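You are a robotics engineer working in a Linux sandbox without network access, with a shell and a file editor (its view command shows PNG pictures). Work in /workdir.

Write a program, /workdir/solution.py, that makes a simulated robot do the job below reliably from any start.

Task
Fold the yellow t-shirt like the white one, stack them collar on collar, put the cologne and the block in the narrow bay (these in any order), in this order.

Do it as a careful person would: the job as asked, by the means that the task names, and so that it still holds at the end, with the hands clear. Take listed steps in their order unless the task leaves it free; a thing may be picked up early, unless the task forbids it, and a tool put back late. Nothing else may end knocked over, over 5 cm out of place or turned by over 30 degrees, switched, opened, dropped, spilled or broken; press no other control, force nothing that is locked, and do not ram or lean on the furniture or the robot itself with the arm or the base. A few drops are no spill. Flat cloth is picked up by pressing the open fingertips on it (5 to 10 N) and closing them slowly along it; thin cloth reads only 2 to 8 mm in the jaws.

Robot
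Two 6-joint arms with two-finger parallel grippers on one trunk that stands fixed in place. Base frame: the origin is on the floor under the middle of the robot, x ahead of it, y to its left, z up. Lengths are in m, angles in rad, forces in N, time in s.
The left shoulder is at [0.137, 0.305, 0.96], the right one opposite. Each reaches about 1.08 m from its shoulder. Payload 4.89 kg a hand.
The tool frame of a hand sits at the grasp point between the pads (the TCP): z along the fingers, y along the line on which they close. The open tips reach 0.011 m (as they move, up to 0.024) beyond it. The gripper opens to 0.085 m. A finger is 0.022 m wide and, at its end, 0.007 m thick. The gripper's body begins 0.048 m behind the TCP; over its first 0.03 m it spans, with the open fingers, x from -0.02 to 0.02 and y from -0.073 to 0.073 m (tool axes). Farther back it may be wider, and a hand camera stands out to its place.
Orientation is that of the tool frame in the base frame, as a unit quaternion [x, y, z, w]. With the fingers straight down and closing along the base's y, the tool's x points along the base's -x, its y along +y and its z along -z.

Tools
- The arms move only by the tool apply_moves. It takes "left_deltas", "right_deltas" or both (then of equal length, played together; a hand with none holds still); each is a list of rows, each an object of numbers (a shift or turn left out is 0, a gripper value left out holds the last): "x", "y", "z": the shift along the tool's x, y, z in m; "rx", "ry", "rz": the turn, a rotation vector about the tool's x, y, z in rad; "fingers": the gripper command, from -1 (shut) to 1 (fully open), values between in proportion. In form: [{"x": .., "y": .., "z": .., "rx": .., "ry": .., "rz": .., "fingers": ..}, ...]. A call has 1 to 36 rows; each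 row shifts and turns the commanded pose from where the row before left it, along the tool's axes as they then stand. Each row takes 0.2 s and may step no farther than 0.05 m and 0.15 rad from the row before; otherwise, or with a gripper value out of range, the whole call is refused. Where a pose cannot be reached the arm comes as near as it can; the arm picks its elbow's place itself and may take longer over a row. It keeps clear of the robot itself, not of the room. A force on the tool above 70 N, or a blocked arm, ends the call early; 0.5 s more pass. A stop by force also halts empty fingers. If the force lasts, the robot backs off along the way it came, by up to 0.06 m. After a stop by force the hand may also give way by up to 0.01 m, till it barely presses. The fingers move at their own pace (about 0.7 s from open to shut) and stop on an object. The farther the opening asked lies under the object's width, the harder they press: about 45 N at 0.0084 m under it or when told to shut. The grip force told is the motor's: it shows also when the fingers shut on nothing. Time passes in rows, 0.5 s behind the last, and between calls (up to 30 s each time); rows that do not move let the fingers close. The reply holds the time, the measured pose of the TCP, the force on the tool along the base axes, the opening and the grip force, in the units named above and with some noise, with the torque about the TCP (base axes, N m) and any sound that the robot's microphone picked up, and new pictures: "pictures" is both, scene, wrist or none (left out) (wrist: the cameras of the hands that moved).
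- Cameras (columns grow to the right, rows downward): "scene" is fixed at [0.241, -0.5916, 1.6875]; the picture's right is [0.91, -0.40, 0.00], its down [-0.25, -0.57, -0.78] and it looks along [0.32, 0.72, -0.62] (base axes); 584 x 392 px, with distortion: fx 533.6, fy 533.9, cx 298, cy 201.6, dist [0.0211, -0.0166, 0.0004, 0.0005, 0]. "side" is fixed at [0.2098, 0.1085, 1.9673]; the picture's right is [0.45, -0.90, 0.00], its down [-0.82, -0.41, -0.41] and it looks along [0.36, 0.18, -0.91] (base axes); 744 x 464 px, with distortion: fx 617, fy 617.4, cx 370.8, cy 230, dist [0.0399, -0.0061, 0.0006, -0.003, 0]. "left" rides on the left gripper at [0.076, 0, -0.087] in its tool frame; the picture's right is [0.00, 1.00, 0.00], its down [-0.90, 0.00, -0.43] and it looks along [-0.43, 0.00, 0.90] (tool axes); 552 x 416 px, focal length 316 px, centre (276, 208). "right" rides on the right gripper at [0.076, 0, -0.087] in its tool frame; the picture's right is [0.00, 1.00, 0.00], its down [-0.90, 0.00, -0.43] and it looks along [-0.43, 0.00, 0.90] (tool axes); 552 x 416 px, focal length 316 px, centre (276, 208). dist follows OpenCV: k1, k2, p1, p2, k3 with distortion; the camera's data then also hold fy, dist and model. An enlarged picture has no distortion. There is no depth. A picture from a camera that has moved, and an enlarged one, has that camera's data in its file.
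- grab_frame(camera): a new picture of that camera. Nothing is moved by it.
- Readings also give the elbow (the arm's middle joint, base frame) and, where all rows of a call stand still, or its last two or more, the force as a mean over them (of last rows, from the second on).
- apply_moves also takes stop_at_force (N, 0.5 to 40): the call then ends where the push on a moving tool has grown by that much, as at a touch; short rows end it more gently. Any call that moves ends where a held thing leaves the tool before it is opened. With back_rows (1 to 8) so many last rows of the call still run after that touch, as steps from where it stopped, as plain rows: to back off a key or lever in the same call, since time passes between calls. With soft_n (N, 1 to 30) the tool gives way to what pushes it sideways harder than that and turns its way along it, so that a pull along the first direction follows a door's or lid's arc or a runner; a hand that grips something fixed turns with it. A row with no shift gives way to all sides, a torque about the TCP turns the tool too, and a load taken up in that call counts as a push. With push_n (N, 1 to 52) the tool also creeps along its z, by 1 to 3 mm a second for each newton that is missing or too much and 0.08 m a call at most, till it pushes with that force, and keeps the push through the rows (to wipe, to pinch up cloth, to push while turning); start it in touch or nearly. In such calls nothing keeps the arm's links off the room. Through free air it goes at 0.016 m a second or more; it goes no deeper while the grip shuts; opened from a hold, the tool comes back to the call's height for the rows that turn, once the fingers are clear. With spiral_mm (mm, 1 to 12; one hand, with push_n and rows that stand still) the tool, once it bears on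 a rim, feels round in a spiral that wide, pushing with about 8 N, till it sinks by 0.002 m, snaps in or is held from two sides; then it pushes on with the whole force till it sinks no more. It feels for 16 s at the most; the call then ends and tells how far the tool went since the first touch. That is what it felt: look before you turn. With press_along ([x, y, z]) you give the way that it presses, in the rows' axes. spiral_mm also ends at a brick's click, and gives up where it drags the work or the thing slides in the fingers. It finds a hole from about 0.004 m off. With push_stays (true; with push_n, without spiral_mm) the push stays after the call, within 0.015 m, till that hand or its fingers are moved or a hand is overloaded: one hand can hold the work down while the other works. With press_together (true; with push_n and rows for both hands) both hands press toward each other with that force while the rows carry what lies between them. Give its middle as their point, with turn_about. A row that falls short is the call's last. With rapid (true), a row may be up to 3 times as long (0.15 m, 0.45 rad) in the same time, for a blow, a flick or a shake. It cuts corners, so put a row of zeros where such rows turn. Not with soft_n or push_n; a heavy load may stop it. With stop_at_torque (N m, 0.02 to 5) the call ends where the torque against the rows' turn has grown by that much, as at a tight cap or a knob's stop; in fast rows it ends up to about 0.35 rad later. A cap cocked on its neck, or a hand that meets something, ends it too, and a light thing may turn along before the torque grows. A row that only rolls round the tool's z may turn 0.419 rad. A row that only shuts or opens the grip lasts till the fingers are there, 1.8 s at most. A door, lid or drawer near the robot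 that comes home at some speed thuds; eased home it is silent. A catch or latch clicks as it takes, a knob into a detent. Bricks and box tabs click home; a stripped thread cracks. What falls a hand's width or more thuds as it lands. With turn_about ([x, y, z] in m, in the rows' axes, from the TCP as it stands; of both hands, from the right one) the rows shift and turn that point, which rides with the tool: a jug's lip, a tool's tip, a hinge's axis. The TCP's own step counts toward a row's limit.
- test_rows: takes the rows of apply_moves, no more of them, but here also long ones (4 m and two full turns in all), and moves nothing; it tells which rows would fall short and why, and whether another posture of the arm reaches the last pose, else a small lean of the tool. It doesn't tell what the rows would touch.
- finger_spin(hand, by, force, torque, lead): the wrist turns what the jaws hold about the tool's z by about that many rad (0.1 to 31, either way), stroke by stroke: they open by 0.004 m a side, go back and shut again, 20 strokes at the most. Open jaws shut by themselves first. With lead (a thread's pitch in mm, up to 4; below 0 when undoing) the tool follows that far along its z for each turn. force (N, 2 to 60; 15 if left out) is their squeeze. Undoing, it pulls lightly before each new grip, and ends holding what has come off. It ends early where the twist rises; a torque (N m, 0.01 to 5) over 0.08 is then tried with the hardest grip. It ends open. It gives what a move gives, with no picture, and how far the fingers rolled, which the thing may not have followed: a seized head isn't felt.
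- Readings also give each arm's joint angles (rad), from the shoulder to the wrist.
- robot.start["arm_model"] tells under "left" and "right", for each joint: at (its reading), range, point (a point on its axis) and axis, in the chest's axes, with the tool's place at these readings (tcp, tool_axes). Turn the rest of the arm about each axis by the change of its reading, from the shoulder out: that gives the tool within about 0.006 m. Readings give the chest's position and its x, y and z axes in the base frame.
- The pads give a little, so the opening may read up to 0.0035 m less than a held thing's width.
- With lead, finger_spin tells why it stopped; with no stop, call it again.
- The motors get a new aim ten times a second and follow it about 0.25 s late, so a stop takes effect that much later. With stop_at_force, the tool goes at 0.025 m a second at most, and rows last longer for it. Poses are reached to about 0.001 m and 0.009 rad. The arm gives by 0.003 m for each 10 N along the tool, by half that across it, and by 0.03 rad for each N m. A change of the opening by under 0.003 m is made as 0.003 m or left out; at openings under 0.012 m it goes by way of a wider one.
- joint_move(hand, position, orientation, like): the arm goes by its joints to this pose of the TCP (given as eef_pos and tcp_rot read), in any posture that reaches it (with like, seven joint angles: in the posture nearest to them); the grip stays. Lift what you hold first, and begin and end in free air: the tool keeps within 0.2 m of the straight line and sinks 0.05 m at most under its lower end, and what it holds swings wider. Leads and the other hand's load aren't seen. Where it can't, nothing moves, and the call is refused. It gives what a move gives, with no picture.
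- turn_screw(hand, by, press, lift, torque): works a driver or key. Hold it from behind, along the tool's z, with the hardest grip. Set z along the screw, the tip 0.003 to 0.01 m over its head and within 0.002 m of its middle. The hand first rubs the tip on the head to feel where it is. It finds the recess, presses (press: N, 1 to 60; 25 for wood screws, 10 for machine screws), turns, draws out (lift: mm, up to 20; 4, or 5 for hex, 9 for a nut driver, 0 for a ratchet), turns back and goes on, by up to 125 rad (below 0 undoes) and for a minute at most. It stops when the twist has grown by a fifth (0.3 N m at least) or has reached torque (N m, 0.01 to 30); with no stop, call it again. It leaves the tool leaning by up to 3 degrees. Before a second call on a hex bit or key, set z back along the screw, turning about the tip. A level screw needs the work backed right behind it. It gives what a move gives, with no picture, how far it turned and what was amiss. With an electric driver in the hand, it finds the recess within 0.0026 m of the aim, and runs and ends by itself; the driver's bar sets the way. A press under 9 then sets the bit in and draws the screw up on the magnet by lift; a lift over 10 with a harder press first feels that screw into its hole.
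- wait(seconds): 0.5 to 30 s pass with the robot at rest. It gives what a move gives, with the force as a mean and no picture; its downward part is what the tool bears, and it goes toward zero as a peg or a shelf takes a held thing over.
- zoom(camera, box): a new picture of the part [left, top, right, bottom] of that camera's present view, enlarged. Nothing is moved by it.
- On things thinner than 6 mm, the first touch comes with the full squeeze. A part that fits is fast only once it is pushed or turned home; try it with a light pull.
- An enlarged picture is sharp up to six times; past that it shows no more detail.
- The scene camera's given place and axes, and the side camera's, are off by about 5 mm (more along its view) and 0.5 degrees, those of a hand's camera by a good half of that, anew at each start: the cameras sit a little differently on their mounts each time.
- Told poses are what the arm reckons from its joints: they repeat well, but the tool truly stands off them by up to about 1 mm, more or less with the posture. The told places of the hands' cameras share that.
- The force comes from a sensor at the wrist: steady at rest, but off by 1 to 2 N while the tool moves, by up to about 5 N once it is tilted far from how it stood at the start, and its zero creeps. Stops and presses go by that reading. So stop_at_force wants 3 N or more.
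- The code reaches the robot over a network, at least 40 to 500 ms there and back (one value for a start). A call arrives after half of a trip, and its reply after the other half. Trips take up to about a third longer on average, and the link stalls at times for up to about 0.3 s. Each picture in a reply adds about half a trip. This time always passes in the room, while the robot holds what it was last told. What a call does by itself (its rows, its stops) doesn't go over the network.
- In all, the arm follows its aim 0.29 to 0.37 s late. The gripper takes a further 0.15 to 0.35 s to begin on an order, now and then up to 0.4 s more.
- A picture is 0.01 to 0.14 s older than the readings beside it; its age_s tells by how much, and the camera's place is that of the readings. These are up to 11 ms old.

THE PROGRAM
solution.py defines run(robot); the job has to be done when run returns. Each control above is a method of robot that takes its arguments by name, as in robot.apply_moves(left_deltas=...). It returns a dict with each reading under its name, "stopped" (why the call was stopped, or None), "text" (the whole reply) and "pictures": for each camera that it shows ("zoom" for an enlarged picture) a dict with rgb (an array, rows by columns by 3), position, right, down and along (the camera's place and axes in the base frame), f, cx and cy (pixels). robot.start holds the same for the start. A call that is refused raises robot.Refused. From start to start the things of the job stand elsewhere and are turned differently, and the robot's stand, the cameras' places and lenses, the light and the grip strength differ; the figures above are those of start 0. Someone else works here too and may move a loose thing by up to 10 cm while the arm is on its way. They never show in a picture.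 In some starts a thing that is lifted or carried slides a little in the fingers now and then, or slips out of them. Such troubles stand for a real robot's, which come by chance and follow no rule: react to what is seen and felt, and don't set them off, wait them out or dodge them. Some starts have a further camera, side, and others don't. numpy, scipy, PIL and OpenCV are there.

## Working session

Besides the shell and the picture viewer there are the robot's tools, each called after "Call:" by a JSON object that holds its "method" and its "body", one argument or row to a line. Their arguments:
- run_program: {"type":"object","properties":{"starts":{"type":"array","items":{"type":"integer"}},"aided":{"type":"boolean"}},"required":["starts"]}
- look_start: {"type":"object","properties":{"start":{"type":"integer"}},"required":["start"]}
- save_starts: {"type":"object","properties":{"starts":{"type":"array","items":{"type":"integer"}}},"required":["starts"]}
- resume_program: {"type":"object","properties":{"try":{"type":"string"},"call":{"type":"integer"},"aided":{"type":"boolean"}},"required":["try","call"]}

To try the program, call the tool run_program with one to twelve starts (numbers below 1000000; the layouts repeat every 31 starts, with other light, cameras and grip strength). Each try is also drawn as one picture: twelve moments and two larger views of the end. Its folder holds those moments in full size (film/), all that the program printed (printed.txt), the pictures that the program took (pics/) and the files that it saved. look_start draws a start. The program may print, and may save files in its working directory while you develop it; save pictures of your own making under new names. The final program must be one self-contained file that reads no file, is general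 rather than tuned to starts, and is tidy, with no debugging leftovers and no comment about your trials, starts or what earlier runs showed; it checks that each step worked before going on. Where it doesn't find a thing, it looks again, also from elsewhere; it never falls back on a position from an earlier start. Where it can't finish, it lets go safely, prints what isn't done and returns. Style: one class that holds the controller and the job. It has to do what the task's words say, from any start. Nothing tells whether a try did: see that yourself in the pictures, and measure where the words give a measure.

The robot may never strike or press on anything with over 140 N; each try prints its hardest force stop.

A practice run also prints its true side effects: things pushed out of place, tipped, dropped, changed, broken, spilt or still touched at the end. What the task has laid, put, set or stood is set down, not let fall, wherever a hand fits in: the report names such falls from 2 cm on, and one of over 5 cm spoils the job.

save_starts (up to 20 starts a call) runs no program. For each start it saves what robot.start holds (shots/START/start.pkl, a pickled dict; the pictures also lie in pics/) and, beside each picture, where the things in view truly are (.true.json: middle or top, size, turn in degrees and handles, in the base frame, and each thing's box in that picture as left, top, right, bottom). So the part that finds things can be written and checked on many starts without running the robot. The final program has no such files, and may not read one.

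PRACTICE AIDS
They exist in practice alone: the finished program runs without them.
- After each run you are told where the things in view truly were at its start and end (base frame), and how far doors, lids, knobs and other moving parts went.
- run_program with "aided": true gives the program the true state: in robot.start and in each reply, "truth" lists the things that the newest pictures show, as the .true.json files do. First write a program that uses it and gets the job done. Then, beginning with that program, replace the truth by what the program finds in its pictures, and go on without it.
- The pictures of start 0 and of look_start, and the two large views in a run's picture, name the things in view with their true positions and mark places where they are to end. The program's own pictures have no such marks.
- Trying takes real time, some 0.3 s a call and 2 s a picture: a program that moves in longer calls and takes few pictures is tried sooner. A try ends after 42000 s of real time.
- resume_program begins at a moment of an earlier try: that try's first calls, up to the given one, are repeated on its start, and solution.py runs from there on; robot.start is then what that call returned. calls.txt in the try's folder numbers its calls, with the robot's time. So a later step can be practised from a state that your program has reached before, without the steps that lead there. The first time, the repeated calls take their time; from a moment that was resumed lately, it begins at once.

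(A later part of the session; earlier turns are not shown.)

View /workdir/view/a.png

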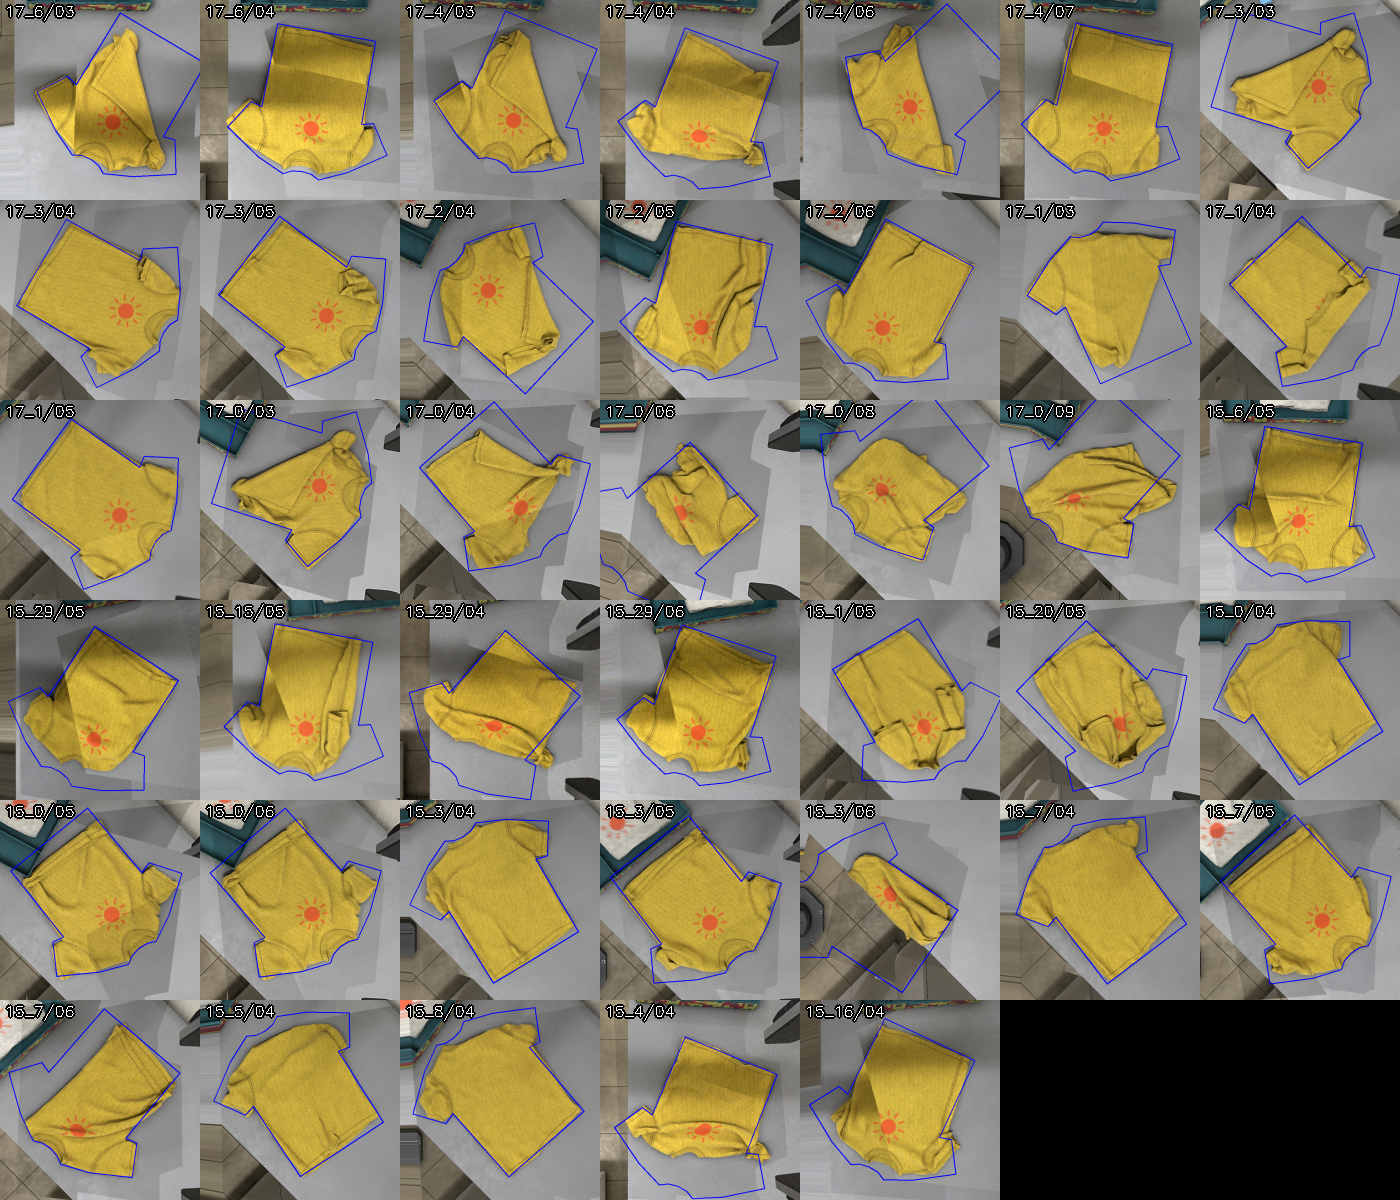

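```bash
cd /workdir; wc -l src/*.py; cat src/a_core.py
```

```text
   401 src/a_core.py
   347 src/b_see.py
   346 src/c_things.py
   136 src/ca_tray.py
   417 src/d_cloth.py
    62 src/e_open.py
   115 src/f_fold.py
  1824 total
"""Fold the yellow t-shirt, stack it on the white one and put cologne and block into the narrow bay."""
import contextlib
import itertools

import cv2
import numpy as np
from scipy import ndimage, optimize, spatial
from scipy.spatial.transform import Rotation

HANDS = ('left', 'right')
UP = np.array([0.0, 0.0, 1.0])
TIP = 0.024                      # the shut fingertips reach this far beyond the TCP
OPEN = 0.085
MOST_LEAN = 1.4
CAMERA = np.array([0.076, 0.0, -0.087])
FINGERS_DOWN = np.diag([-1.0, 1.0, -1.0])
TRAY_HEIGHT, TRAY_FLOOR, PILE_HEIGHT, STACK_HEIGHT = 0.034, 0.004, 0.022, 0.07
BLOCK_SIDE = 0.04
BOTTLE_RADIUS, BOTTLE_MIDDLE, BOTTLE_HEIGHT = 0.018, 0.033, 0.09
BOTTLE = [(BOTTLE_RADIUS, 0.002), (BOTTLE_RADIUS, 0.056), (0.014, 0.065), (0.0108, 0.068)]     # rings: (radius, height)
CAP = [BOTTLE[-1], (BOTTLE[-1][0], BOTTLE_HEIGHT)]
MOST_MOVES = 32                  # so many times the shirt is handled before the job is given up
MAP_STEP = 0.001
STITCH = 0.035                   # how much darker a row of stitches is than the cloth beside it

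# Half of the flat shirt's outline (along from the hem, across from the middle), and the edges between its points.
PATTERN = np.array([(0.0, 0.0), (0.0, 0.149), (0.253, 0.152), (0.244, 0.187), (0.331, 0.243), (0.403, 0.135),
                    (0.44, 0.054), (0.427, 0.03), (0.423, 0.0)])
EDGES = ('hem', 'side', 'armpit', 'cuff', 'sleeve', 'shoulder', 'collar', 'collar')
PRINT = np.array([0.292, 0.0])   # the middle of the print on the front
HALFWAY = 0.215                  # the shirt is folded in two this far from the hem,
CREASE = 0.093                   # and its sides are folded under along lines this far from the middle
SIDE_GRIPS = (0.152, 0.018)      # such a line is held at these distances from the first fold
PLEAT = 0.018                    # a pinch draws this much cloth into the jaws from either side
SHAPES = dict(flat=(PATTERN, EDGES),
              halved=(np.array([(HALFWAY, 0.0), (HALFWAY, 0.15), *PATTERN[2:]]), ('fold', *EDGES[1:])),
              folded=(np.array([(HALFWAY, 0.0), (HALFWAY, CREASE), (0.421, CREASE), *PATTERN[6:]]), ('fold', 'side', *EDGES[5:])))
LEVELS = dict(flat=0.006, halved=0.016, folded=0.04)     # heights over the table at which these shapes are mapped

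# Ways to hang the shirt between the hands: the likely and the longest span, the length that hangs down, and half
# of the outline that it covers once it is laid down, from the middle between the hands. One of the pairs of places
# 'next' should then lie within 'reach' of the hands. 'finish' is the end of the way down: (way left, height).
PLAIN_FINISH = [(0.13, 0.17), (0.02, 0.045), (0.0, 0.015)]
CORNER_HOLD = dict(span=0.37, longest=0.5, hang=0.31, half=[(0.02, 0.22), (-0.2, 0.2), (-0.3, 0.08)],
                   next=[[(-0.28, -0.05), (-0.28, 0.05)]], reach=1.04, finish=PLAIN_FINISH)
SHOULDER_HOLD = dict(span=0.28, longest=0.4, hang=0.385, half=(PATTERN[1:7] - [0.38, 0])[::-1],
                     next=[[(-0.175, 0.135), (-0.175, -0.135)]], reach=0.97, finish=PLAIN_FINISH)
HEM_HOLD = dict(span=0.23, longest=0.31, hang=0.425, half=[0.015, 0] - PATTERN[1:7] * [1, -1],
                next=[[(-0.19, 0.135), (-0.19, -0.135)]], reach=0.97, finish=PLAIN_FINISH)
HALF_HOLD = dict(span=0.27, longest=0.32, hang=0.225, half=[HALFWAY + PLEAT, 0] - SHAPES['halved'][0][1:7] * [1, -1],
                 next=[[(PLEAT - grip, y) for grip in SIDE_GRIPS] for y in (CREASE, -CREASE)], reach=0.97,
                 finish=[(0.13, 0.125), (0.05, 0.05), (0.015, 0.02)])

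# The way of the hands over the pile: (across, height). It lays one side down, turns back and ends with the other.
SIDE_LAY = [(0.1, 0.335), (-0.013, 0.23), (-0.096, 0.183), (-0.055, 0.152), (0.015, 0.061), (0.06, 0.028), (0.075, 0.019)]


class Failed(Exception):
    """A step could not be done."""


class Slipped(Exception):
    """A hand has lost its hold on the cloth."""


def unit(v):
    v = np.asarray(v, float)
    return v / np.maximum(np.linalg.norm(v, axis=-1, keepdims=True), 1e-9)


def heading(angle):
    return np.stack([np.cos(angle), np.sin(angle)], -1)


def angle_of(v):
    return np.arctan2(v[..., 1], v[..., 0])


def left_of(v):
    return np.stack([-v[..., 1], v[..., 0]], -1)


def wrap(angle):
    return (angle + np.pi) % (2 * np.pi) - np.pi


def length(v):
    return np.linalg.norm(v, axis=-1)


def at_height(xy, z):
    xy = np.asarray(xy, float)
    return np.concatenate([xy, np.broadcast_to(z, xy.shape[:-1])[..., None]], -1)


def other_than(hand):
    return HANDS[1 - HANDS.index(hand)]


def disc(radius):
    return cv2.getStructuringElement(cv2.MORPH_ELLIPSE, (2 * int(radius) + 1,) * 2)


def morph(mask, operation, radius):
    return cv2.morphologyEx(mask.astype(np.uint8), operation, disc(radius)) > 0


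def largest(mask):
    count, labels, stats, _ = cv2.connectedComponentsWithStats(mask.astype(np.uint8))
    return labels == 1 + np.argmax(stats[1:, cv2.CC_STAT_AREA]) if count > 1 else mask & False


class Job:
    """Controller and job.

    A hand pose is the vector [x, y, z, yaw, lean x, lean y, opening]: the place of the fingertips, the way
    that the hand camera faces, the lean of the fingers away from straight down, and the opening of the jaws.
    """

    def __init__(self, robot):
        self.robot = robot
        self.state = robot.start
        self.arms = {hand: self.measure_arm(hand) for hand in HANDS}
        self.opening = {hand: self.state[hand + '_grip_width'] for hand in HANDS}
        self.baseline = unit(self.arms['left']['base'] - self.arms['right']['base'])[:2]
        self.z = 0.75
        self.table = self.tray = self.pile = self.bay = None
        self.things, self.gains = {}, {}
        self.shirt_at = self.shirt_outline = self.twist = None
        self.tray_home = self.tray_aside = None
        self.shape = 'flat'

    def note(self, text):
        print('%6.1f s: %s' % (self.state['clock'], text), flush=True)

    # ---------------------------------------------------------------- kinematics

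    def measure_arm(self, hand):
        """Link lengths and joint ranges from the robot's own arm model."""
        model, joints = self.state['arm_model'][hand], [0, 1, 3, 4, 5, 6]
        point = np.array(model['point'])[joints] + self.state['chest position']
        axis = np.array(model['axis'])[joints]
        tcp = np.array(model['tcp']) + self.state['chest position']
        return dict(base=point[0], side=-np.sign(axis[0][2]), limits=np.array(model['range'])[joints],
                    upper=length(np.cross(point[2] - point[1], axis[1])),
                    fore=length(np.cross(point[3] - point[2], axis[1])),
                    offset=(point[4] - point[0]) @ axis[1], wrist=abs((point[5] - point[4]) @ axis[4]),
                    tool=abs((tcp - point[4]) @ axis[5]))

    @staticmethod
    def frame(pose):
        """TCP position and rotation matrix of one pose or of an array of poses."""
        flat = np.reshape(pose, (-1, 7))
        swing = Rotation.from_rotvec(at_height(-left_of(flat[:, 4:6]), 0.0))
        turn = (swing * Rotation.from_rotvec(flat[:, 3:4] * UP)).as_matrix() @ FINGERS_DOWN
        turn = turn.reshape(np.shape(pose)[:-1] + (3, 3))
        return pose[..., :3] - TIP * turn[..., 2], turn

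    def bearing(self, hand, point):
        return angle_of(np.asarray(point)[..., :2] - self.arms[hand]['base'][:2])

    def distance(self, hand, point):
        return length(np.asarray(point)[..., :2] - self.arms[hand]['base'][:2])

    def neutral(self, hand, point):
        """The yaw at which the wrist is in the middle of its range."""
        return self.bearing(hand, point) - np.arcsin(self.arms[hand]['offset'] / np.maximum(self.distance(hand, point), 0.2))

    def pose(self, hand, point, yaw, tilt=0.0, opening=None):
        """A pose that is tilted about the jaws' line; the yaw is unwound to lie within the wrist's range."""
        middle = self.neutral(hand, point)
        return np.array([*point, middle + wrap(yaw - middle), *(tilt * heading(yaw)),
                         self.opening[hand] if opening is None else opening])

    def now(self, hand):
        """The measured pose of a hand."""
        turn = Rotation.from_quat(self.state[hand + '_tcp_rot'])
        along = turn.apply(UP)
        lean = unit(along[:2]) * np.arccos(np.clip(-along[2], -1, 1))
        facing = (Rotation.from_rotvec(at_height(left_of(lean), 0.0)) * turn).apply([-1.0, 0, 0])
        point = np.array(self.state[hand + '_eef_pos']) + TIP * along
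        rolled = self.neutral(hand, point) + self.arms[hand]['side'] * self.state[hand + '_joint angles'][-1]
        return np.array([*point, rolled + wrap(angle_of(facing) - rolled), *lean, self.opening[hand]])

    def joints(self, hand, pose):
        """Joint angles, spare reach, and the chain shoulder, elbow, wrists, TCP, camera."""
        arm = self.arms[hand]
        tcp, turn = self.frame(pose)
        along, across = turn[..., 2], turn[..., 0]
        centre = tcp - arm['tool'] * along
        radius = np.maximum(self.distance(hand, centre), abs(arm['offset']) + 1e-6)
        azimuth = self.bearing(hand, centre) - np.arcsin(arm['offset'] / radius)
        out, normal = at_height(heading(azimuth), 0.0), at_height(left_of(heading(azimuth)), 0.0)
        hinge = unit(np.cross(along, normal))
        wrist = centre - arm['wrist'] * hinge
        far, high = ((wrist - arm['base']) * out).sum(-1), wrist[..., 2] - arm['base'][2]
        span = np.hypot(far, high)
        upper, fore = arm['upper'], arm['fore']
        bend = np.arccos(np.clip((span ** 2 - upper ** 2 - fore ** 2) / (2 * upper * fore), -1, 1))
        lift = np.arctan2(far, high) - np.arctan2(fore * np.sin(bend), upper + fore * np.cos(bend))
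        pitch = lift + bend - np.arctan2((hinge * out).sum(-1), hinge[..., 2]) + np.pi / 2
        roll = np.arctan2((np.cross(hinge, across) * along).sum(-1), -(hinge * across).sum(-1))
        angles = np.stack([-arm['side'] * azimuth, lift, bend, (pitch + 1.3) % (2 * np.pi) - 1.3,
                           np.arccos(np.clip(-arm['side'] * (along * normal).sum(-1), -1, 1)),
                           arm['side'] * roll], -1)
        shoulder = arm['base'] + arm['offset'] * normal
        elbow = arm['base'] + upper * (out * np.sin(lift)[..., None] + UP * np.cos(lift)[..., None])
        chain = [shoulder, elbow + arm['offset'] * normal, elbow, wrist - arm['offset'] * normal, wrist, centre,
                 tcp - 0.05 * along, tcp + turn @ CAMERA]
        return angles, upper + fore - span, np.stack(chain, -2)

    def feasible(self, hand, pose, spare=0.008):
        """Whether the arm reaches these poses and keeps off the table and the wall behind it."""
        angles, left, chain = self.joints(hand, pose)
        limits = self.arms[hand]['limits']
        good = (left >= spare) & (np.sin(angles[..., 4]) > 0.45)
        good &= ((angles > limits[:, 0] + 0.12) & (angles < limits[:, 1] - 0.12)).all(-1)
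        good &= abs(pose[..., 3] - self.neutral(hand, pose) - self.arms[hand]['side'] * angles[..., 5]) < 2.0
        good &= (chain[..., 3:6, 2].min(-1) > self.z + 0.125) & (chain[..., 7, 2] > self.z + 0.042)
        if self.table:
            good &= self.on_table(chain[..., :2])[..., 1].max(-1) < self.table['size'][1] - 0.075
        return good

    def leaned(self, hand, poses, spare=0.008):
        """How far each pose must lean away from the shoulder to be reached (nan where nothing helps)."""
        amounts = np.arange(0.0, MOST_LEAN, 0.05)
        trials = np.repeat(poses[..., None, :], len(amounts), -2)
        trials[..., 4:6] += heading(self.bearing(hand, poses))[..., None, :] * amounts[:, None]
        good = self.feasible(hand, trials, spare) & (length(trials[..., 4:6]) < MOST_LEAN)
        return np.where(good.any(-1), amounts[good.argmax(-1)], np.nan)

    def within_reach(self, hand, pose):
        """The pose with as much outward lean as it needs."""
        pose = np.array(pose, float)
        pose[4:6] += heading(self.bearing(hand, pose)) * np.nan_to_num(self.leaned(hand, pose), nan=0.6)
        return pose

    def body(self, hand, pose):
        """Points along the links of an arm."""
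        chain = self.joints(hand, pose)[2]
        steps = np.linspace(0, 1, 8)[:, None]
        return np.concatenate([chain[..., None, i, :] * (1 - steps) + chain[..., None, i + 1, :] * steps
                               for i in range(chain.shape[-2] - 1)], -2)

    def arm_gap(self, poses):
        """Room between the two arms, less what the robot keeps free round its links, for each pair of poses."""
        one, other = (self.body(hand, poses[hand]) for hand in HANDS)
        radii = np.repeat([0.135, 0.06, 0.065, 0.05, 0.05, 0.045, 0.035], 8)
        return (length(one[..., None, :] - other[..., None, :, :]) - radii - radii[:, None]).min((-1, -2))

    def passes_idle(self, hand, poses):
        """Whether one arm keeps clear of the other one's home."""
        idle = other_than(hand)
        return self.arm_gap({hand: poses, idle: self.home(idle)}) > 0.01

    def keep_apart(self, dense):
        """Lean the hands outward where the arms would come too close: that draws a wrist back and lifts an elbow."""
        need = {hand: np.zeros(len(dense[hand])) for hand in HANDS}

        def with_lean(hand, amounts):
            return dense[hand] + np.pad(heading(self.bearing(hand, dense[hand])) * amounts[:, None], ((0, 0), (4, 1)))

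        for _ in range(16):
            now = {hand: with_lean(hand, need[hand]) for hand in HANDS}
            gap = self.arm_gap(now)
            if gap[1:].min(initial=1) >= 0.005:
                break
            gains = []
            for hand in HANDS:
                trial = with_lean(hand, need[hand] + 0.1)
                allowed = self.feasible(hand, trial, 0.0) & (length(trial[:, 4:6]) < MOST_LEAN) & (gap < 0.005)
                gains.append((self.arm_gap({**now, hand: trial}) - gap) * allowed)
            for i, hand in enumerate(HANDS):
                need[hand] += 0.1 * ((np.argmax(gains, 0) == i) & (gains[i] > 0.001))
        for hand in HANDS:
            spare = np.maximum(MOST_LEAN - length(dense[hand][:, 4:6]), 0)
            dense[hand] = with_lean(hand, np.minimum(self.ramped(need[hand]), spare))

    # ---------------------------------------------------------------- motion

    def read(self, reply):
        if 'left_eef_pos' in reply:
            self.state = reply
        return reply

    def move(self, paths, speed=0.24, rest=0, **options):
        """Play lists of poses (equally many for each hand) and return why the motion was stopped, if it was."""
        ends = {hand: [self.now(hand)] + [np.asarray(p, float) for p in path] for hand, path in paths.items()}
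        dense = {hand: [ends[hand][0]] for hand in paths}
        for leg in range(len(next(iter(paths.values())))):
            count = 1
            for hand in paths:
                a, b = ends[hand][leg:leg + 2]
                count = max(count, length(self.frame(b)[0] - self.frame(a)[0]) / (0.2 * speed),
                            np.hypot(b[3] - a[3], length(b[4:6] - a[4:6])) / 0.135, abs(b[6] - a[6]) / 0.03)
            for hand in paths:
                dense[hand] += list(np.linspace(*ends[hand][leg:leg + 2], int(np.ceil(count - 0.02)) + 1)[1:])
        dense = {hand: self.keep_in_reach(hand, np.array(poses)) for hand, poses in dense.items()}
        if len(dense) == 2:
            self.keep_apart(dense)
        rows = self.rows(dense)
        for hand in paths:
            rows[hand] += [{}] * rest
        for first in range(0, len(next(iter(rows.values()))), 36):
            batch = {hand + '_deltas': rows[hand][first:first + 36] for hand in paths}
            reply = self.read(self.robot.apply_moves(**batch, **options))
            for hand in paths:
                told = [row['fingers'] for row in batch[hand + '_deltas'] if 'fingers' in row]
                if told:
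                    self.opening[hand] = (told[-1] + 1) / 2 * OPEN
            if reply['stopped']:
                return reply['stopped']
        if any(length(self.now(hand)[:3] - dense[hand][-1, :3]) > 0.03 for hand in paths):
            return 'a hand fell short'
        return None

    def keep_in_reach(self, hand, poses):
        """Add outward lean, smoothly, wherever a path would leave the arm's reach."""
        need = self.ramped(np.nan_to_num(self.leaned(hand, poses, 0.003)))
        need = np.minimum(need, np.maximum(MOST_LEAN - length(poses[:, 4:6]), 0))
        poses[:, 4:6] += heading(self.bearing(hand, poses)) * need[:, None]
        return poses

    @staticmethod
    def ramped(need):
        """The least values along a path that cover the needs, change gently and begin at zero."""
        index = np.arange(len(need))
        return np.maximum((need * (index > 0) - 0.06 * abs(index[:, None] - index)).max(1), 0) * (index > 0)

    def rows(self, dense):
        """Rows for apply_moves; a step that is too long for one row is split."""
        frames = {hand: self.frame(poses) for hand, poses in dense.items()}
        rows = {hand: [] for hand in dense}
        for i in range(len(next(iter(dense.values()))) - 1):
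            steps = {hand: (tcp[i + 1] - tcp[i], Rotation.from_matrix(turn[i].T @ turn[i + 1]).as_rotvec())
                     for hand, (tcp, turn) in frames.items()}
            parts = max(1, *(int(np.ceil(max(length(s) / 0.0498, length(t) / 0.149))) for s, t in steps.values()))
            for hand, (shift, turn) in steps.items():
                for part in range(parts):
                    axes = frames[hand][1][i] @ Rotation.from_rotvec(turn * part / parts).as_matrix()
                    values = np.concatenate([axes.T @ shift, turn]) / parts
                    row = dict(zip(('x', 'y', 'z', 'rx', 'ry', 'rz'), map(float, values)))
                    if abs(dense[hand][i + 1, 6] - dense[hand][i, 6]) > 1e-5:
                        row['fingers'] = float(np.clip(2 * dense[hand][i + 1, 6] / OPEN - 1, -1, 1))
                    rows[hand].append(row)
        return rows

    @staticmethod
    def shifted(pose, by=(0, 0, 0), z=None, opening=None):
        pose = np.array(pose, float)
        pose[:len(by)] += by
        if z is not None:
            pose[2] = z
        if opening is not None:
            pose[6] = opening
        return pose

    def route(self, hand, goal, clearance=0.15):
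        """Three poses that take a hand up, across and down to its goal."""
        start = self.now(hand)
        level = self.z + clearance
        return [self.within_reach(hand, self.shifted(start, z=level)) if start[2] < level - 0.01 else start,
                self.within_reach(hand, self.shifted(goal, z=level)) if goal[2] < level - 0.01 else goal, goal]

    def home(self, hand):
        base = self.arms[hand]['base']
        return self.pose(hand, [base[0] + 0.36, base[1], self.z + 0.3], 0.0, opening=OPEN)

    def travel(self, goals, clearance=0.15):
        """Take empty hands to their goals through free air, if need be by way of home; true if they got there."""
        for direct in (True, False):
            paths = {hand: self.route(hand, goal, clearance) for hand, goal in goals.items()}
            for idle in set(HANDS) - set(goals):
                busy, = goals
                stations = [self.now(busy), *paths[busy]]
                between = np.concatenate([np.linspace(a, b, 4) for a, b in zip(stations, stations[1:])])
                if self.arm_gap({busy: between, idle: self.now(idle)}).min() < 0.05:
                    self.go_home([idle])
            if not self.move(paths):
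                return True
            if direct:
                self.go_home(HANDS)
        return False

    def go_home(self, hands):
        """Take hands home, one by one; an arm that is stuck on the straight way goes by its joints."""
        for hand in sorted(hands, key=lambda hand: self.distance(hand, self.now(hand))):
            if self.move({hand: self.route(hand, self.home(hand), 0.2)}):
                tcp, turn = self.frame(self.home(hand))
                with contextlib.suppress(self.robot.Refused):
                    self.read(self.robot.joint_move(hand=hand, position=tcp.tolist(),
                                                    orientation=Rotation.from_matrix(turn).as_quat().tolist(),
                                                    like=list(self.robot.start[hand + '_joint angles'])))

    def touch_down(self, hands, depth, force=5.0):
        """Lower hands by at most depth; true if they met something."""
        return bool(self.move({hand: [self.shifted(self.now(hand), [0, 0, -depth])] for hand in hands},
                              speed=0.05, stop_at_force=force))

    def width(self, hand):
        return self.state[hand + '_grip_width']
```

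```bash
cd /workdir; cat src/b_see.py
```

```text
    # ---------------------------------------------------------------- pictures

    @staticmethod
    def project(picture, points):
        """Pixel places of points in the base frame."""
        offset = np.asarray(points, float) - picture['position']
        depth = np.maximum(offset @ picture['along'], 1e-3)
        x, y = offset @ picture['right'] / depth, offset @ picture['down'] / depth
        if picture.get('dist') is not None:
            k1, k2, p1, p2, k3 = picture['dist']
            r2 = np.minimum(x * x + y * y, 1.0)
            gain = 1 + k1 * r2 + k2 * r2 ** 2 + k3 * r2 ** 3
            x, y = (x * gain + 2 * p1 * x * y + p2 * (r2 + 2 * x * x),
                    y * gain + p1 * (r2 + 2 * y * y) + 2 * p2 * x * y)
        pixels = np.stack([picture['cx'] + picture['f'] * x, picture['cy'] + picture.get('fy', picture['f']) * y], -1)
        return np.clip(pixels, -1e4, 1e4)

    @staticmethod
    def ray(picture, pixels):
        pixels = np.asarray(pixels, float)
        x, y = (pixels[..., 0] - picture['cx']) / picture['f'], (pixels[..., 1] - picture['cy']) / picture['f']
        return unit(x[..., None] * picture['right'] + y[..., None] * picture['down'] + picture['along'])

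    def unproject(self, picture, pixels, z):
        """Where the rays through pixels meet the level z."""
        ray = self.ray(picture, pixels)
        return (picture['position'] + ray * ((z - picture['position'][2]) / np.minimum(ray[..., 2:], -0.05)))[..., :2]

    def prepare(self, picture, camera):
        """Add to a picture the mask of the pixels that the robot does not hide."""
        picture = dict(picture)
        hidden = np.zeros(picture['rgb'].shape[:2], np.uint8)
        for hand in HANDS:
            pose = self.now(hand)
            tcp, turn = self.frame(pose)
            gap = self.width(hand) / 2
            for side in (-1, 1):
                box = [[x, side * y, z] for x, z, ys in ((0.014, 0.026 - 0.15 * gap, (gap - 0.003, gap + 0.012)),
                                                         (0.022, -0.02, (gap - 0.006, gap + 0.03)),
                                                         (0.024, -0.06, (0.0, 0.075)))
                       for y in ys for x in (x, -x)]
                pixels = self.project(picture, tcp + np.array(box) @ turn.T)
                cv2.fillConvexPoly(hidden, cv2.convexHull(pixels.astype(np.int32)), 1)
            if hand != camera:
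                for point in self.body(hand, pose):
                    depth = (point - picture['position']) @ picture['along']
                    if depth > 0.1:
                        centre = tuple(int(v) for v in self.project(picture, point))
                        cv2.circle(hidden, centre, int(picture['f'] * 0.08 / depth), 1, -1)
        picture['free'] = ~morph(hidden, cv2.MORPH_DILATE, max(1, picture['f'] / 70))
        return self.balanced(picture, camera)

    def balanced(self, picture, camera):
        """The picture with its colour cast taken out, so that the table is grey."""
        if self.table:
            grid = self.grid(self.table['corner'] + self.table['size'] / 2 @ self.table['axes'], 1.4, 0.01)
            rgb, valid = self.rectify(picture, grid, self.z)
            bare = valid & (self.table_margin(grid) > 0.02) & (np.ptp(rgb, axis=-1) < 0.25 * rgb.max(-1))
            if self.tray:
                bare &= self.outside(self.tray, grid) > 0.02
            if bare.sum() > 150:
                grey = np.median(rgb[bare], 0)
                self.gains[camera] = grey.mean() / grey
        return dict(picture, rgb=picture['rgb'].astype(np.float32) * np.float32(self.gains.get(camera, 1.0)))

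    def snap(self, camera):
        return self.prepare(self.read(self.robot.grab_frame(camera=camera))['pictures'][camera], camera)

    @staticmethod
    def grid(centre, size, step):
        """Table places of the cells of a square map; seen from above, x runs along its columns."""
        ticks = (np.arange(int(size / step)) + 0.5) * step - size / 2
        return np.stack(np.meshgrid(centre[0] + ticks, centre[1] - ticks), -1)

    @staticmethod
    def place_of(grid, cells):
        step = grid[0, 1, 0] - grid[0, 0, 0]
        return grid[0, 0] + np.asarray(cells, float) * [step, -step]

    @staticmethod
    def cell_of(grid, places):
        step = grid[0, 1, 0] - grid[0, 0, 0]
        return (np.asarray(places) - grid[0, 0]) / [step, -step]

    def rectify(self, picture, grid, z):
        """The picture as a map of the level z, and where it is valid."""
        pixels = self.project(picture, at_height(grid, z)).astype(np.float32)
        colour = cv2.remap(picture['rgb'], pixels, None, cv2.INTER_CUBIC, borderMode=cv2.BORDER_REPLICATE)
        return colour.astype(np.float32), cv2.remap(picture['free'].astype(np.uint8), pixels, None, cv2.INTER_NEAREST) > 0

    @staticmethod
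    def coloured(rgb, colour):
        """Mask of the pixels of one of the job's colours."""
        r, g, b = np.moveaxis(cv2.GaussianBlur(rgb.astype(np.float32), (0, 0), 0.8) + 4, -1, 0)
        if colour == 'yellow':
            return (b < 0.56 * r) & (b < 0.62 * g) & (g > 0.66 * r) & (g < 1.04 * r) & (r > 40)
        if colour == 'red':
            return (g < 0.62 * r) & (b < 0.64 * r) & (b > 0.68 * g) & (r > 45)
        if colour == 'orange':
            return (g < 0.64 * r) & (b < 0.5 * r) & (r > 60)
        if colour == 'teal':
            return (r < 0.78 * g) & (b > 0.82 * g) & (b < 1.25 * g) & (g < 135)
        return (r < 0.77 * b) & (g < 0.92 * b) & (g > 0.68 * b)

    def blob(self, picture, colour):
        """Pixel at the middle of the largest patch of a colour, or None."""
        patch = largest(morph(self.coloured(picture['rgb'], colour) & picture['free'], cv2.MORPH_OPEN, 2))
        return np.argwhere(patch).mean(0)[::-1] if patch.sum() > 250 else None

    def view_pose(self, hand, target, height, yaw=None):
        """A reachable pose from which the hand camera looks at a table place as steeply as it can."""
        bearing = self.bearing(hand, target)
        options = np.array([(back, tilt, h) for back in np.arange(-0.04, 0.5, 0.02)
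                            for tilt in np.arange(-0.3, 1.1, 0.05) for h in height * np.array([1.0, 0.9, 0.8])])
        back, tilt, h = options.T
        off_axis = np.arctan2(back, h) - tilt - 0.445
        facing = bearing if yaw is None else yaw
        poses = np.zeros((len(options), 7))
        poses[:, 3], poses[:, 4:6], poses[:, 6] = facing, tilt[:, None] * heading(facing), OPEN
        tcp, turn = self.frame(poses)
        poses[:, :3] = at_height(target - back[:, None] * heading(facing), self.z + h) - tcp - turn @ CAMERA
        cost = abs(np.arctan2(back, h)) + 4 * abs(off_axis + 0.16) + 1.5 * (1 - h / height)
        cost[~self.feasible(hand, poses, 0.02) | (self.distance(hand, poses) < 0.3)] = np.inf
        if not np.isfinite(cost.min()):
            raise Failed('no place to look from')
        return poses[cost.argmin()]

    def nearer_hand(self, point):
        return min(HANDS, key=lambda hand: self.distance(hand, point))

    def look(self, target, height=0.5, hand=None):
        hand = hand or self.nearer_hand(target)
        self.travel({hand: self.view_pose(hand, np.asarray(target), height)})
        return self.snap(hand)

    # ---------------------------------------------------------------- the table and what stands on it

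    def on_table(self, points):
        """Coordinates along the table's front edge and from there to the wall."""
        return (np.asarray(points) - self.table['corner']) @ self.table['axes'].T

    def table_margin(self, points):
        inside = self.on_table(points)
        return np.minimum(inside, self.table['size'] - inside).min(-1)

    def fit_table(self, pictures, heap):
        """The rectangle round the heap that best holds the table's colour."""
        step = 0.005
        grid = self.grid(heap, 2.4, step)
        votes, weights = np.zeros(grid.shape[:2]), np.full(grid.shape[:2], 1e-3)
        ring = abs(length(grid - heap) - 0.19) < 0.06
        for picture in pictures:
            rgb, valid = self.rectify(picture, grid, self.z)
            wanted = np.any([self.coloured(rgb, c) for c in ('yellow', 'teal')], 0)
            logs = np.log(cv2.GaussianBlur(rgb, (0, 0), 1.0) + 4)
            tint, light = logs[..., 0] + logs[..., 1] - 2 * logs[..., 2], logs.mean(-1)
            sample = valid & ~morph(wanted, cv2.MORPH_DILATE, 3) & (ring if (ring & valid).sum() > 800 else True)
            sample &= tint < np.percentile(tint[sample], 30) + 0.06
            like = (abs(tint - np.median(tint[sample])) < 0.11) & (abs(light - np.median(light[sample])) < 0.4)
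            weight = valid * (picture['f'] / length(at_height(grid, self.z) - picture['position']) / 500) ** 2
            weight = weight * (4.0 if picture.get('dist') is None else 1.0)
            votes += weight * np.where(like | wanted, 1.0, -1.0)
            weights += weight
        score = (votes / weights - 0.15 * (weights < 2e-3)).astype(np.float32)
        middle = len(score) // 2

        def best_box(angle):
            spin = cv2.getRotationMatrix2D((middle - 0.5, middle - 0.5), -np.degrees(angle), 1)
            turned = cv2.warpAffine(score, spin, score.shape, borderValue=-0.15)
            top, bottom, left, right = middle - 20, middle + 20, middle - 20, middle + 20
            for _ in range(3):
                line = turned[top:bottom].sum(0)
                left, right = middle - 1 - np.cumsum(line[middle - 1::-1]).argmax(), middle + 1 + np.cumsum(line[middle:]).argmax()
                line = turned[:, left:right].sum(1)
                top, bottom = middle - 1 - np.cumsum(line[middle - 1::-1]).argmax(), middle + 1 + np.cumsum(line[middle:]).argmax()
            return turned[top:bottom, left:right].sum(), angle, (left, right, top, bottom)

        angle = max(best_box(a) for a in np.radians(np.arange(-45, 45, 3)))[1]
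        _, angle, (left, right, top, bottom) = max(best_box(a) for a in angle + np.radians(np.arange(-2, 2.1, 0.25)))
        axes = np.array([heading(angle), left_of(heading(angle))])
        size = np.array([right - left, bottom - top]) * step
        centre = heap + np.array([(left + right) / 2 - middle, middle - (top + bottom) / 2]) * step @ axes
        if size[1] > size[0]:
            axes, size = axes[::-1], size[::-1]
        back = axes[1] * np.sign(axes[1] @ centre)
        axes = np.array([-left_of(back), back])
        self.table = dict(corner=centre - size / 2 @ axes, axes=axes, size=size)

    def fit_rectangle(self, grid, mask):
        """Centre, long direction and (length, width) of the smallest rectangle round a mask."""
        corners = self.place_of(grid, cv2.boxPoints(cv2.minAreaRect(np.argwhere(mask)[:, ::-1].astype(np.float32))))
        sides = sorted([corners[1] - corners[0], corners[2] - corners[1]], key=length, reverse=True)
        return dict(centre=corners.mean(0), along=unit(sides[0]), size=length(np.array(sides)))

    @staticmethod
    def within(box, points):
        """Coordinates of points along and across a rectangle, from its centre."""
        return (np.asarray(points) - box['centre']) @ np.array([box['along'], left_of(box['along'])]).T

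    def outside(self, box, points):
        """Distance of points from a rectangle, negative within it."""
        over = abs(self.within(box, points)) - box['size'] / 2
        return length(np.maximum(over, 0)) + np.minimum(over.max(-1), 0)

    def fit_tray(self, picture, near):
        """Find the tray and its narrow bay; false if the picture does not show all of it."""
        grid = self.grid(near, 0.8, 0.001)
        rgb, valid = self.rectify(picture, grid, self.z + TRAY_HEIGHT)
        teal = largest(morph(self.coloured(rgb, 'teal') & valid, cv2.MORPH_OPEN, 4))
        if teal.sum() < 15000:
            return False
        tray = self.fit_rectangle(grid, teal)
        inner = self.outside(tray, grid) < 0
        if (inner & ~valid).sum() > 0.06 * inner.sum() or abs(tray['size'][0] / tray['size'][1] - 1.47) > 0.12:
            self.tray = self.tray or tray
            return False
        along, across = np.moveaxis(self.within(tray, grid), -1, 0)
        if along[teal].mean() > 0:
            tray['along'], along = -tray['along'], -along
        strip = teal & (abs(across) < 0.4 * tray['size'][1])
        ticks = np.round((along[strip] + tray['size'][0] / 2) * 1000).astype(int).clip(0)
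        profile = np.bincount(ticks, rgb[strip].sum(-1)) / np.maximum(np.bincount(ticks), 1)
        ridge = ndimage.gaussian_filter1d(profile, 1) - ndimage.median_filter(profile, 15)
        divider = (60 + ridge[60:100].argmax()) / 1000
        if self.pile:
            self.pile = self.with_tray(self.pile, tray['centre'], angle_of(tray['along']) - angle_of(self.tray['along']))
        self.tray = tray
        self.bay = dict(centre=tray['centre'] + tray['along'] * (divider - tray['size'][0]) / 2,
                        along=left_of(tray['along']), size=np.array([tray['size'][1] - 0.006, divider - 0.004]))
        return True

    def fit_pile(self, picture):
        """Find the folded white shirt in the tray; its direction 'along' points to its collar."""
        grid = self.grid(self.tray['centre'], 0.5, 0.001)
        rgb, valid = self.rectify(picture, grid, self.z + PILE_HEIGHT)
        inner = (self.outside(self.tray, grid) < -0.008) & valid
        bright = inner & (rgb[..., 0] > 0.88 * rgb[..., 1]) & (rgb[..., 0] > 0.55 * np.percentile(rgb[inner][:, 0], 90))
        shirt = ndimage.binary_fill_holes(largest(morph(bright, cv2.MORPH_OPEN, 3)))
        if shirt.sum() < 20000:
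            return False
        pile = self.fit_rectangle(grid, shirt)
        along = self.within(pile, grid[shirt])[:, 0]
        rim = pile['size'][0] / 2 - 0.02
        if (along > rim).sum() > (along < -rim).sum():
            pile['along'] = -pile['along']
        self.pile = pile
        return True

    def silhouette(self, picture, base, rings, axis=UP, count=16, yaw=0.0):
        """Outline in a picture of a solid that is given by its rings (radius, distance from the base)."""
        sideways = np.eye(3)[:2] if axis[2] else np.array([np.cross(axis, UP), UP])
        rim = heading(yaw + (np.arange(count) + 0.5) * 2 * np.pi / count) @ sideways
        points = np.concatenate([base + distance * axis + radius * rim for radius, distance in rings])
        return cv2.convexHull(self.project(picture, points).astype(np.float32))

    @staticmethod
    def overlap(one, other):
        """The share of two convex outlines that they have in common."""
        common = cv2.intersectConvexConvex(one, other)[0]
        return common / max(cv2.contourArea(one) + cv2.contourArea(other) - common, 1e-6)

    def match_outline(self, pixels, model, place, yaws):
        """(quality, place, yaw) for which a model's outline best matches that of some pixels."""
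        hull, fits = cv2.convexHull(pixels.astype(np.float32)), []
        for start in at_height(np.tile(place, (len(yaws), 1)), yaws):
            simplex = start + np.vstack([np.zeros(3), np.diag([0.006, 0.006, 0.25])])
            fits.append(optimize.minimize(lambda v: -self.overlap(hull, model(v[:2], v[2])), start, method='Nelder-Mead',
                                          options=dict(initial_simplex=simplex, xatol=3e-3, fatol=2e-3)))
        fit = min(fits, key=lambda fit: fit.fun)
        return -fit.fun, fit.x[:2], fit.x[2]

    def fit_block(self, picture, pixels, z):
        """The cube that best explains red pixels."""
        rings = [((BLOCK_SIDE - 0.002) / 2 ** 0.5, height) for height in (0.001, BLOCK_SIDE)]
        quality, place, yaw = self.match_outline(
            pixels, lambda place, yaw: self.silhouette(picture, at_height(place, z), rings, UP, 4, yaw),
            self.unproject(picture, pixels.mean(0), z + 0.028), [0.0, 0.52, 1.05])
        return dict(quality=quality, place=place, yaw=yaw, lying=False)

    def fit_standing(self, picture, pixels, z):
        """The standing bottle that best explains blue pixels; the label may hide its side."""
        place = self.unproject(picture, pixels.mean(0), z + 0.05)
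        for _ in range(3):
            anchor = self.project(picture, at_height(place, z + 0.06))
            half = int(0.075 * picture['f'] / length(at_height(place, z + 0.06) - picture['position']))
            origin = np.round(anchor) - half
            weights = np.zeros((2 * half + 1,) * 2, np.float32)
            for rings, weight in ((BOTTLE, 1.4), (BOTTLE[1:], 2.0), (CAP, 0.0)):
                outline = self.silhouette(picture, at_height(place, z), rings) - origin
                cv2.fillConvexPoly(weights, np.round(outline * 16).astype(np.int32), weight, shift=4)
            blue = np.zeros_like(weights)
            inside = (pixels - origin)[(abs(pixels - origin - half) <= half).all(1)].astype(int)
            blue[inside[:, 1], inside[:, 0]] = 1
            score = cv2.GaussianBlur(cv2.filter2D(blue, -1, weights, borderType=cv2.BORDER_CONSTANT), (0, 0), 1.0)
            shift = np.array(np.unravel_index(score.argmax(), score.shape))[::-1] - half
            place = self.unproject(picture, anchor + shift, z + 0.06)
        quality = min(1.3 * blue[weights == 2].mean(), 1) * blue[weights > 0].sum() / len(pixels)
        return dict(quality=quality, place=place, yaw=0.0, lying=False)

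    def fit_lying(self, picture, pixels, z):
        """The lying bottle that best explains blue pixels; its yaw points to the cap."""
        def model(place, yaw, rings=BOTTLE):
            return self.silhouette(picture, at_height(place - BOTTLE_MIDDLE * heading(yaw), z + BOTTLE_RADIUS), rings,
                                   at_height(heading(yaw), 0.0))

        def cap_evidence(fit):
            quality, place, yaw = fit
            along, across = np.meshgrid(np.linspace(0.039, 0.053, 8), np.linspace(-0.016, 0.016, 17))
            strip = self.rectify(picture, place + along[..., None] * heading(yaw) + across[..., None] * left_of(heading(yaw)),
                                 z + BOTTLE_RADIUS)[0]
            steps = abs(np.diff(np.log(np.maximum(strip, 0) + 8).mean(1), axis=0)).sum(1)
            return quality + min(steps[:6].max(), steps[-6:].max(), 0.3)

        places = self.unproject(picture, pixels, z + BOTTLE_RADIUS)
        axis = angle_of(np.linalg.eigh(np.cov(places.T))[1][:, 1])
        quality, place, yaw = max((self.match_outline(pixels, model, places.mean(0), [yaw]) for yaw in (axis, axis + np.pi)),
                                  key=cap_evidence)
        return dict(quality=quality, place=place, yaw=yaw, lying=True)

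    def fit_cologne(self, picture, pixels, z):
        """The bottle, standing or lying, that best explains blue pixels."""
        standing, lying = self.fit_standing(picture, pixels, z), self.fit_lying(picture, pixels, z)
        upright = self.overlap(cv2.convexHull(pixels.astype(np.float32)), self.silhouette(picture, at_height(standing['place'], z), BOTTLE))
        return lying if lying['quality'] > max(upright, 0.9 * standing['quality']) else standing

    def fit_thing(self, name, picture):
        """Place and turn of the block or the cologne if a picture shows it well, else None."""
        mask = self.coloured(picture['rgb'], 'red' if name == 'block' else 'blue') & picture['free']
        scale = picture['f'] / (picture['position'][2] - self.z)
        mask = morph(mask, cv2.MORPH_OPEN, scale * 0.0008)
        count, labels = cv2.connectedComponents(morph(mask, cv2.MORPH_DILATE, scale * 0.012).astype(np.uint8))
        labels[~mask] = 0
        fits = []
        for label in 1 + np.argsort(-np.bincount(labels.ravel(), minlength=count)[1:])[:6]:
            pixels = np.argwhere(labels == label)[:, ::-1]
            if not (0.008 * scale) ** 2 < len(pixels) < (0.12 * scale) ** 2:
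                continue
            place = self.unproject(picture, pixels.mean(0), self.z + 0.03)
            whole = (pixels.min(0) > 1).all() and (pixels.max(0) < np.array(mask.shape[::-1]) - 2).all()
            in_tray = self.outside(self.tray, place) < 0
            solid = len(pixels) > 0.93 * cv2.contourArea(cv2.convexHull(pixels.astype(np.float32)))
            printed = name == 'block' and (solid or self.outside(self.pile, place) < -0.01)
            if whole and not printed and (in_tray or self.table_margin(place) > -0.02):
                z = self.z + TRAY_FLOOR * in_tray
                fits.append((self.fit_block if name == 'block' else self.fit_cologne)(picture, pixels, z))
        return max((fit for fit in fits if fit['quality'] > 0.62), key=lambda fit: fit['quality'], default=None)
```

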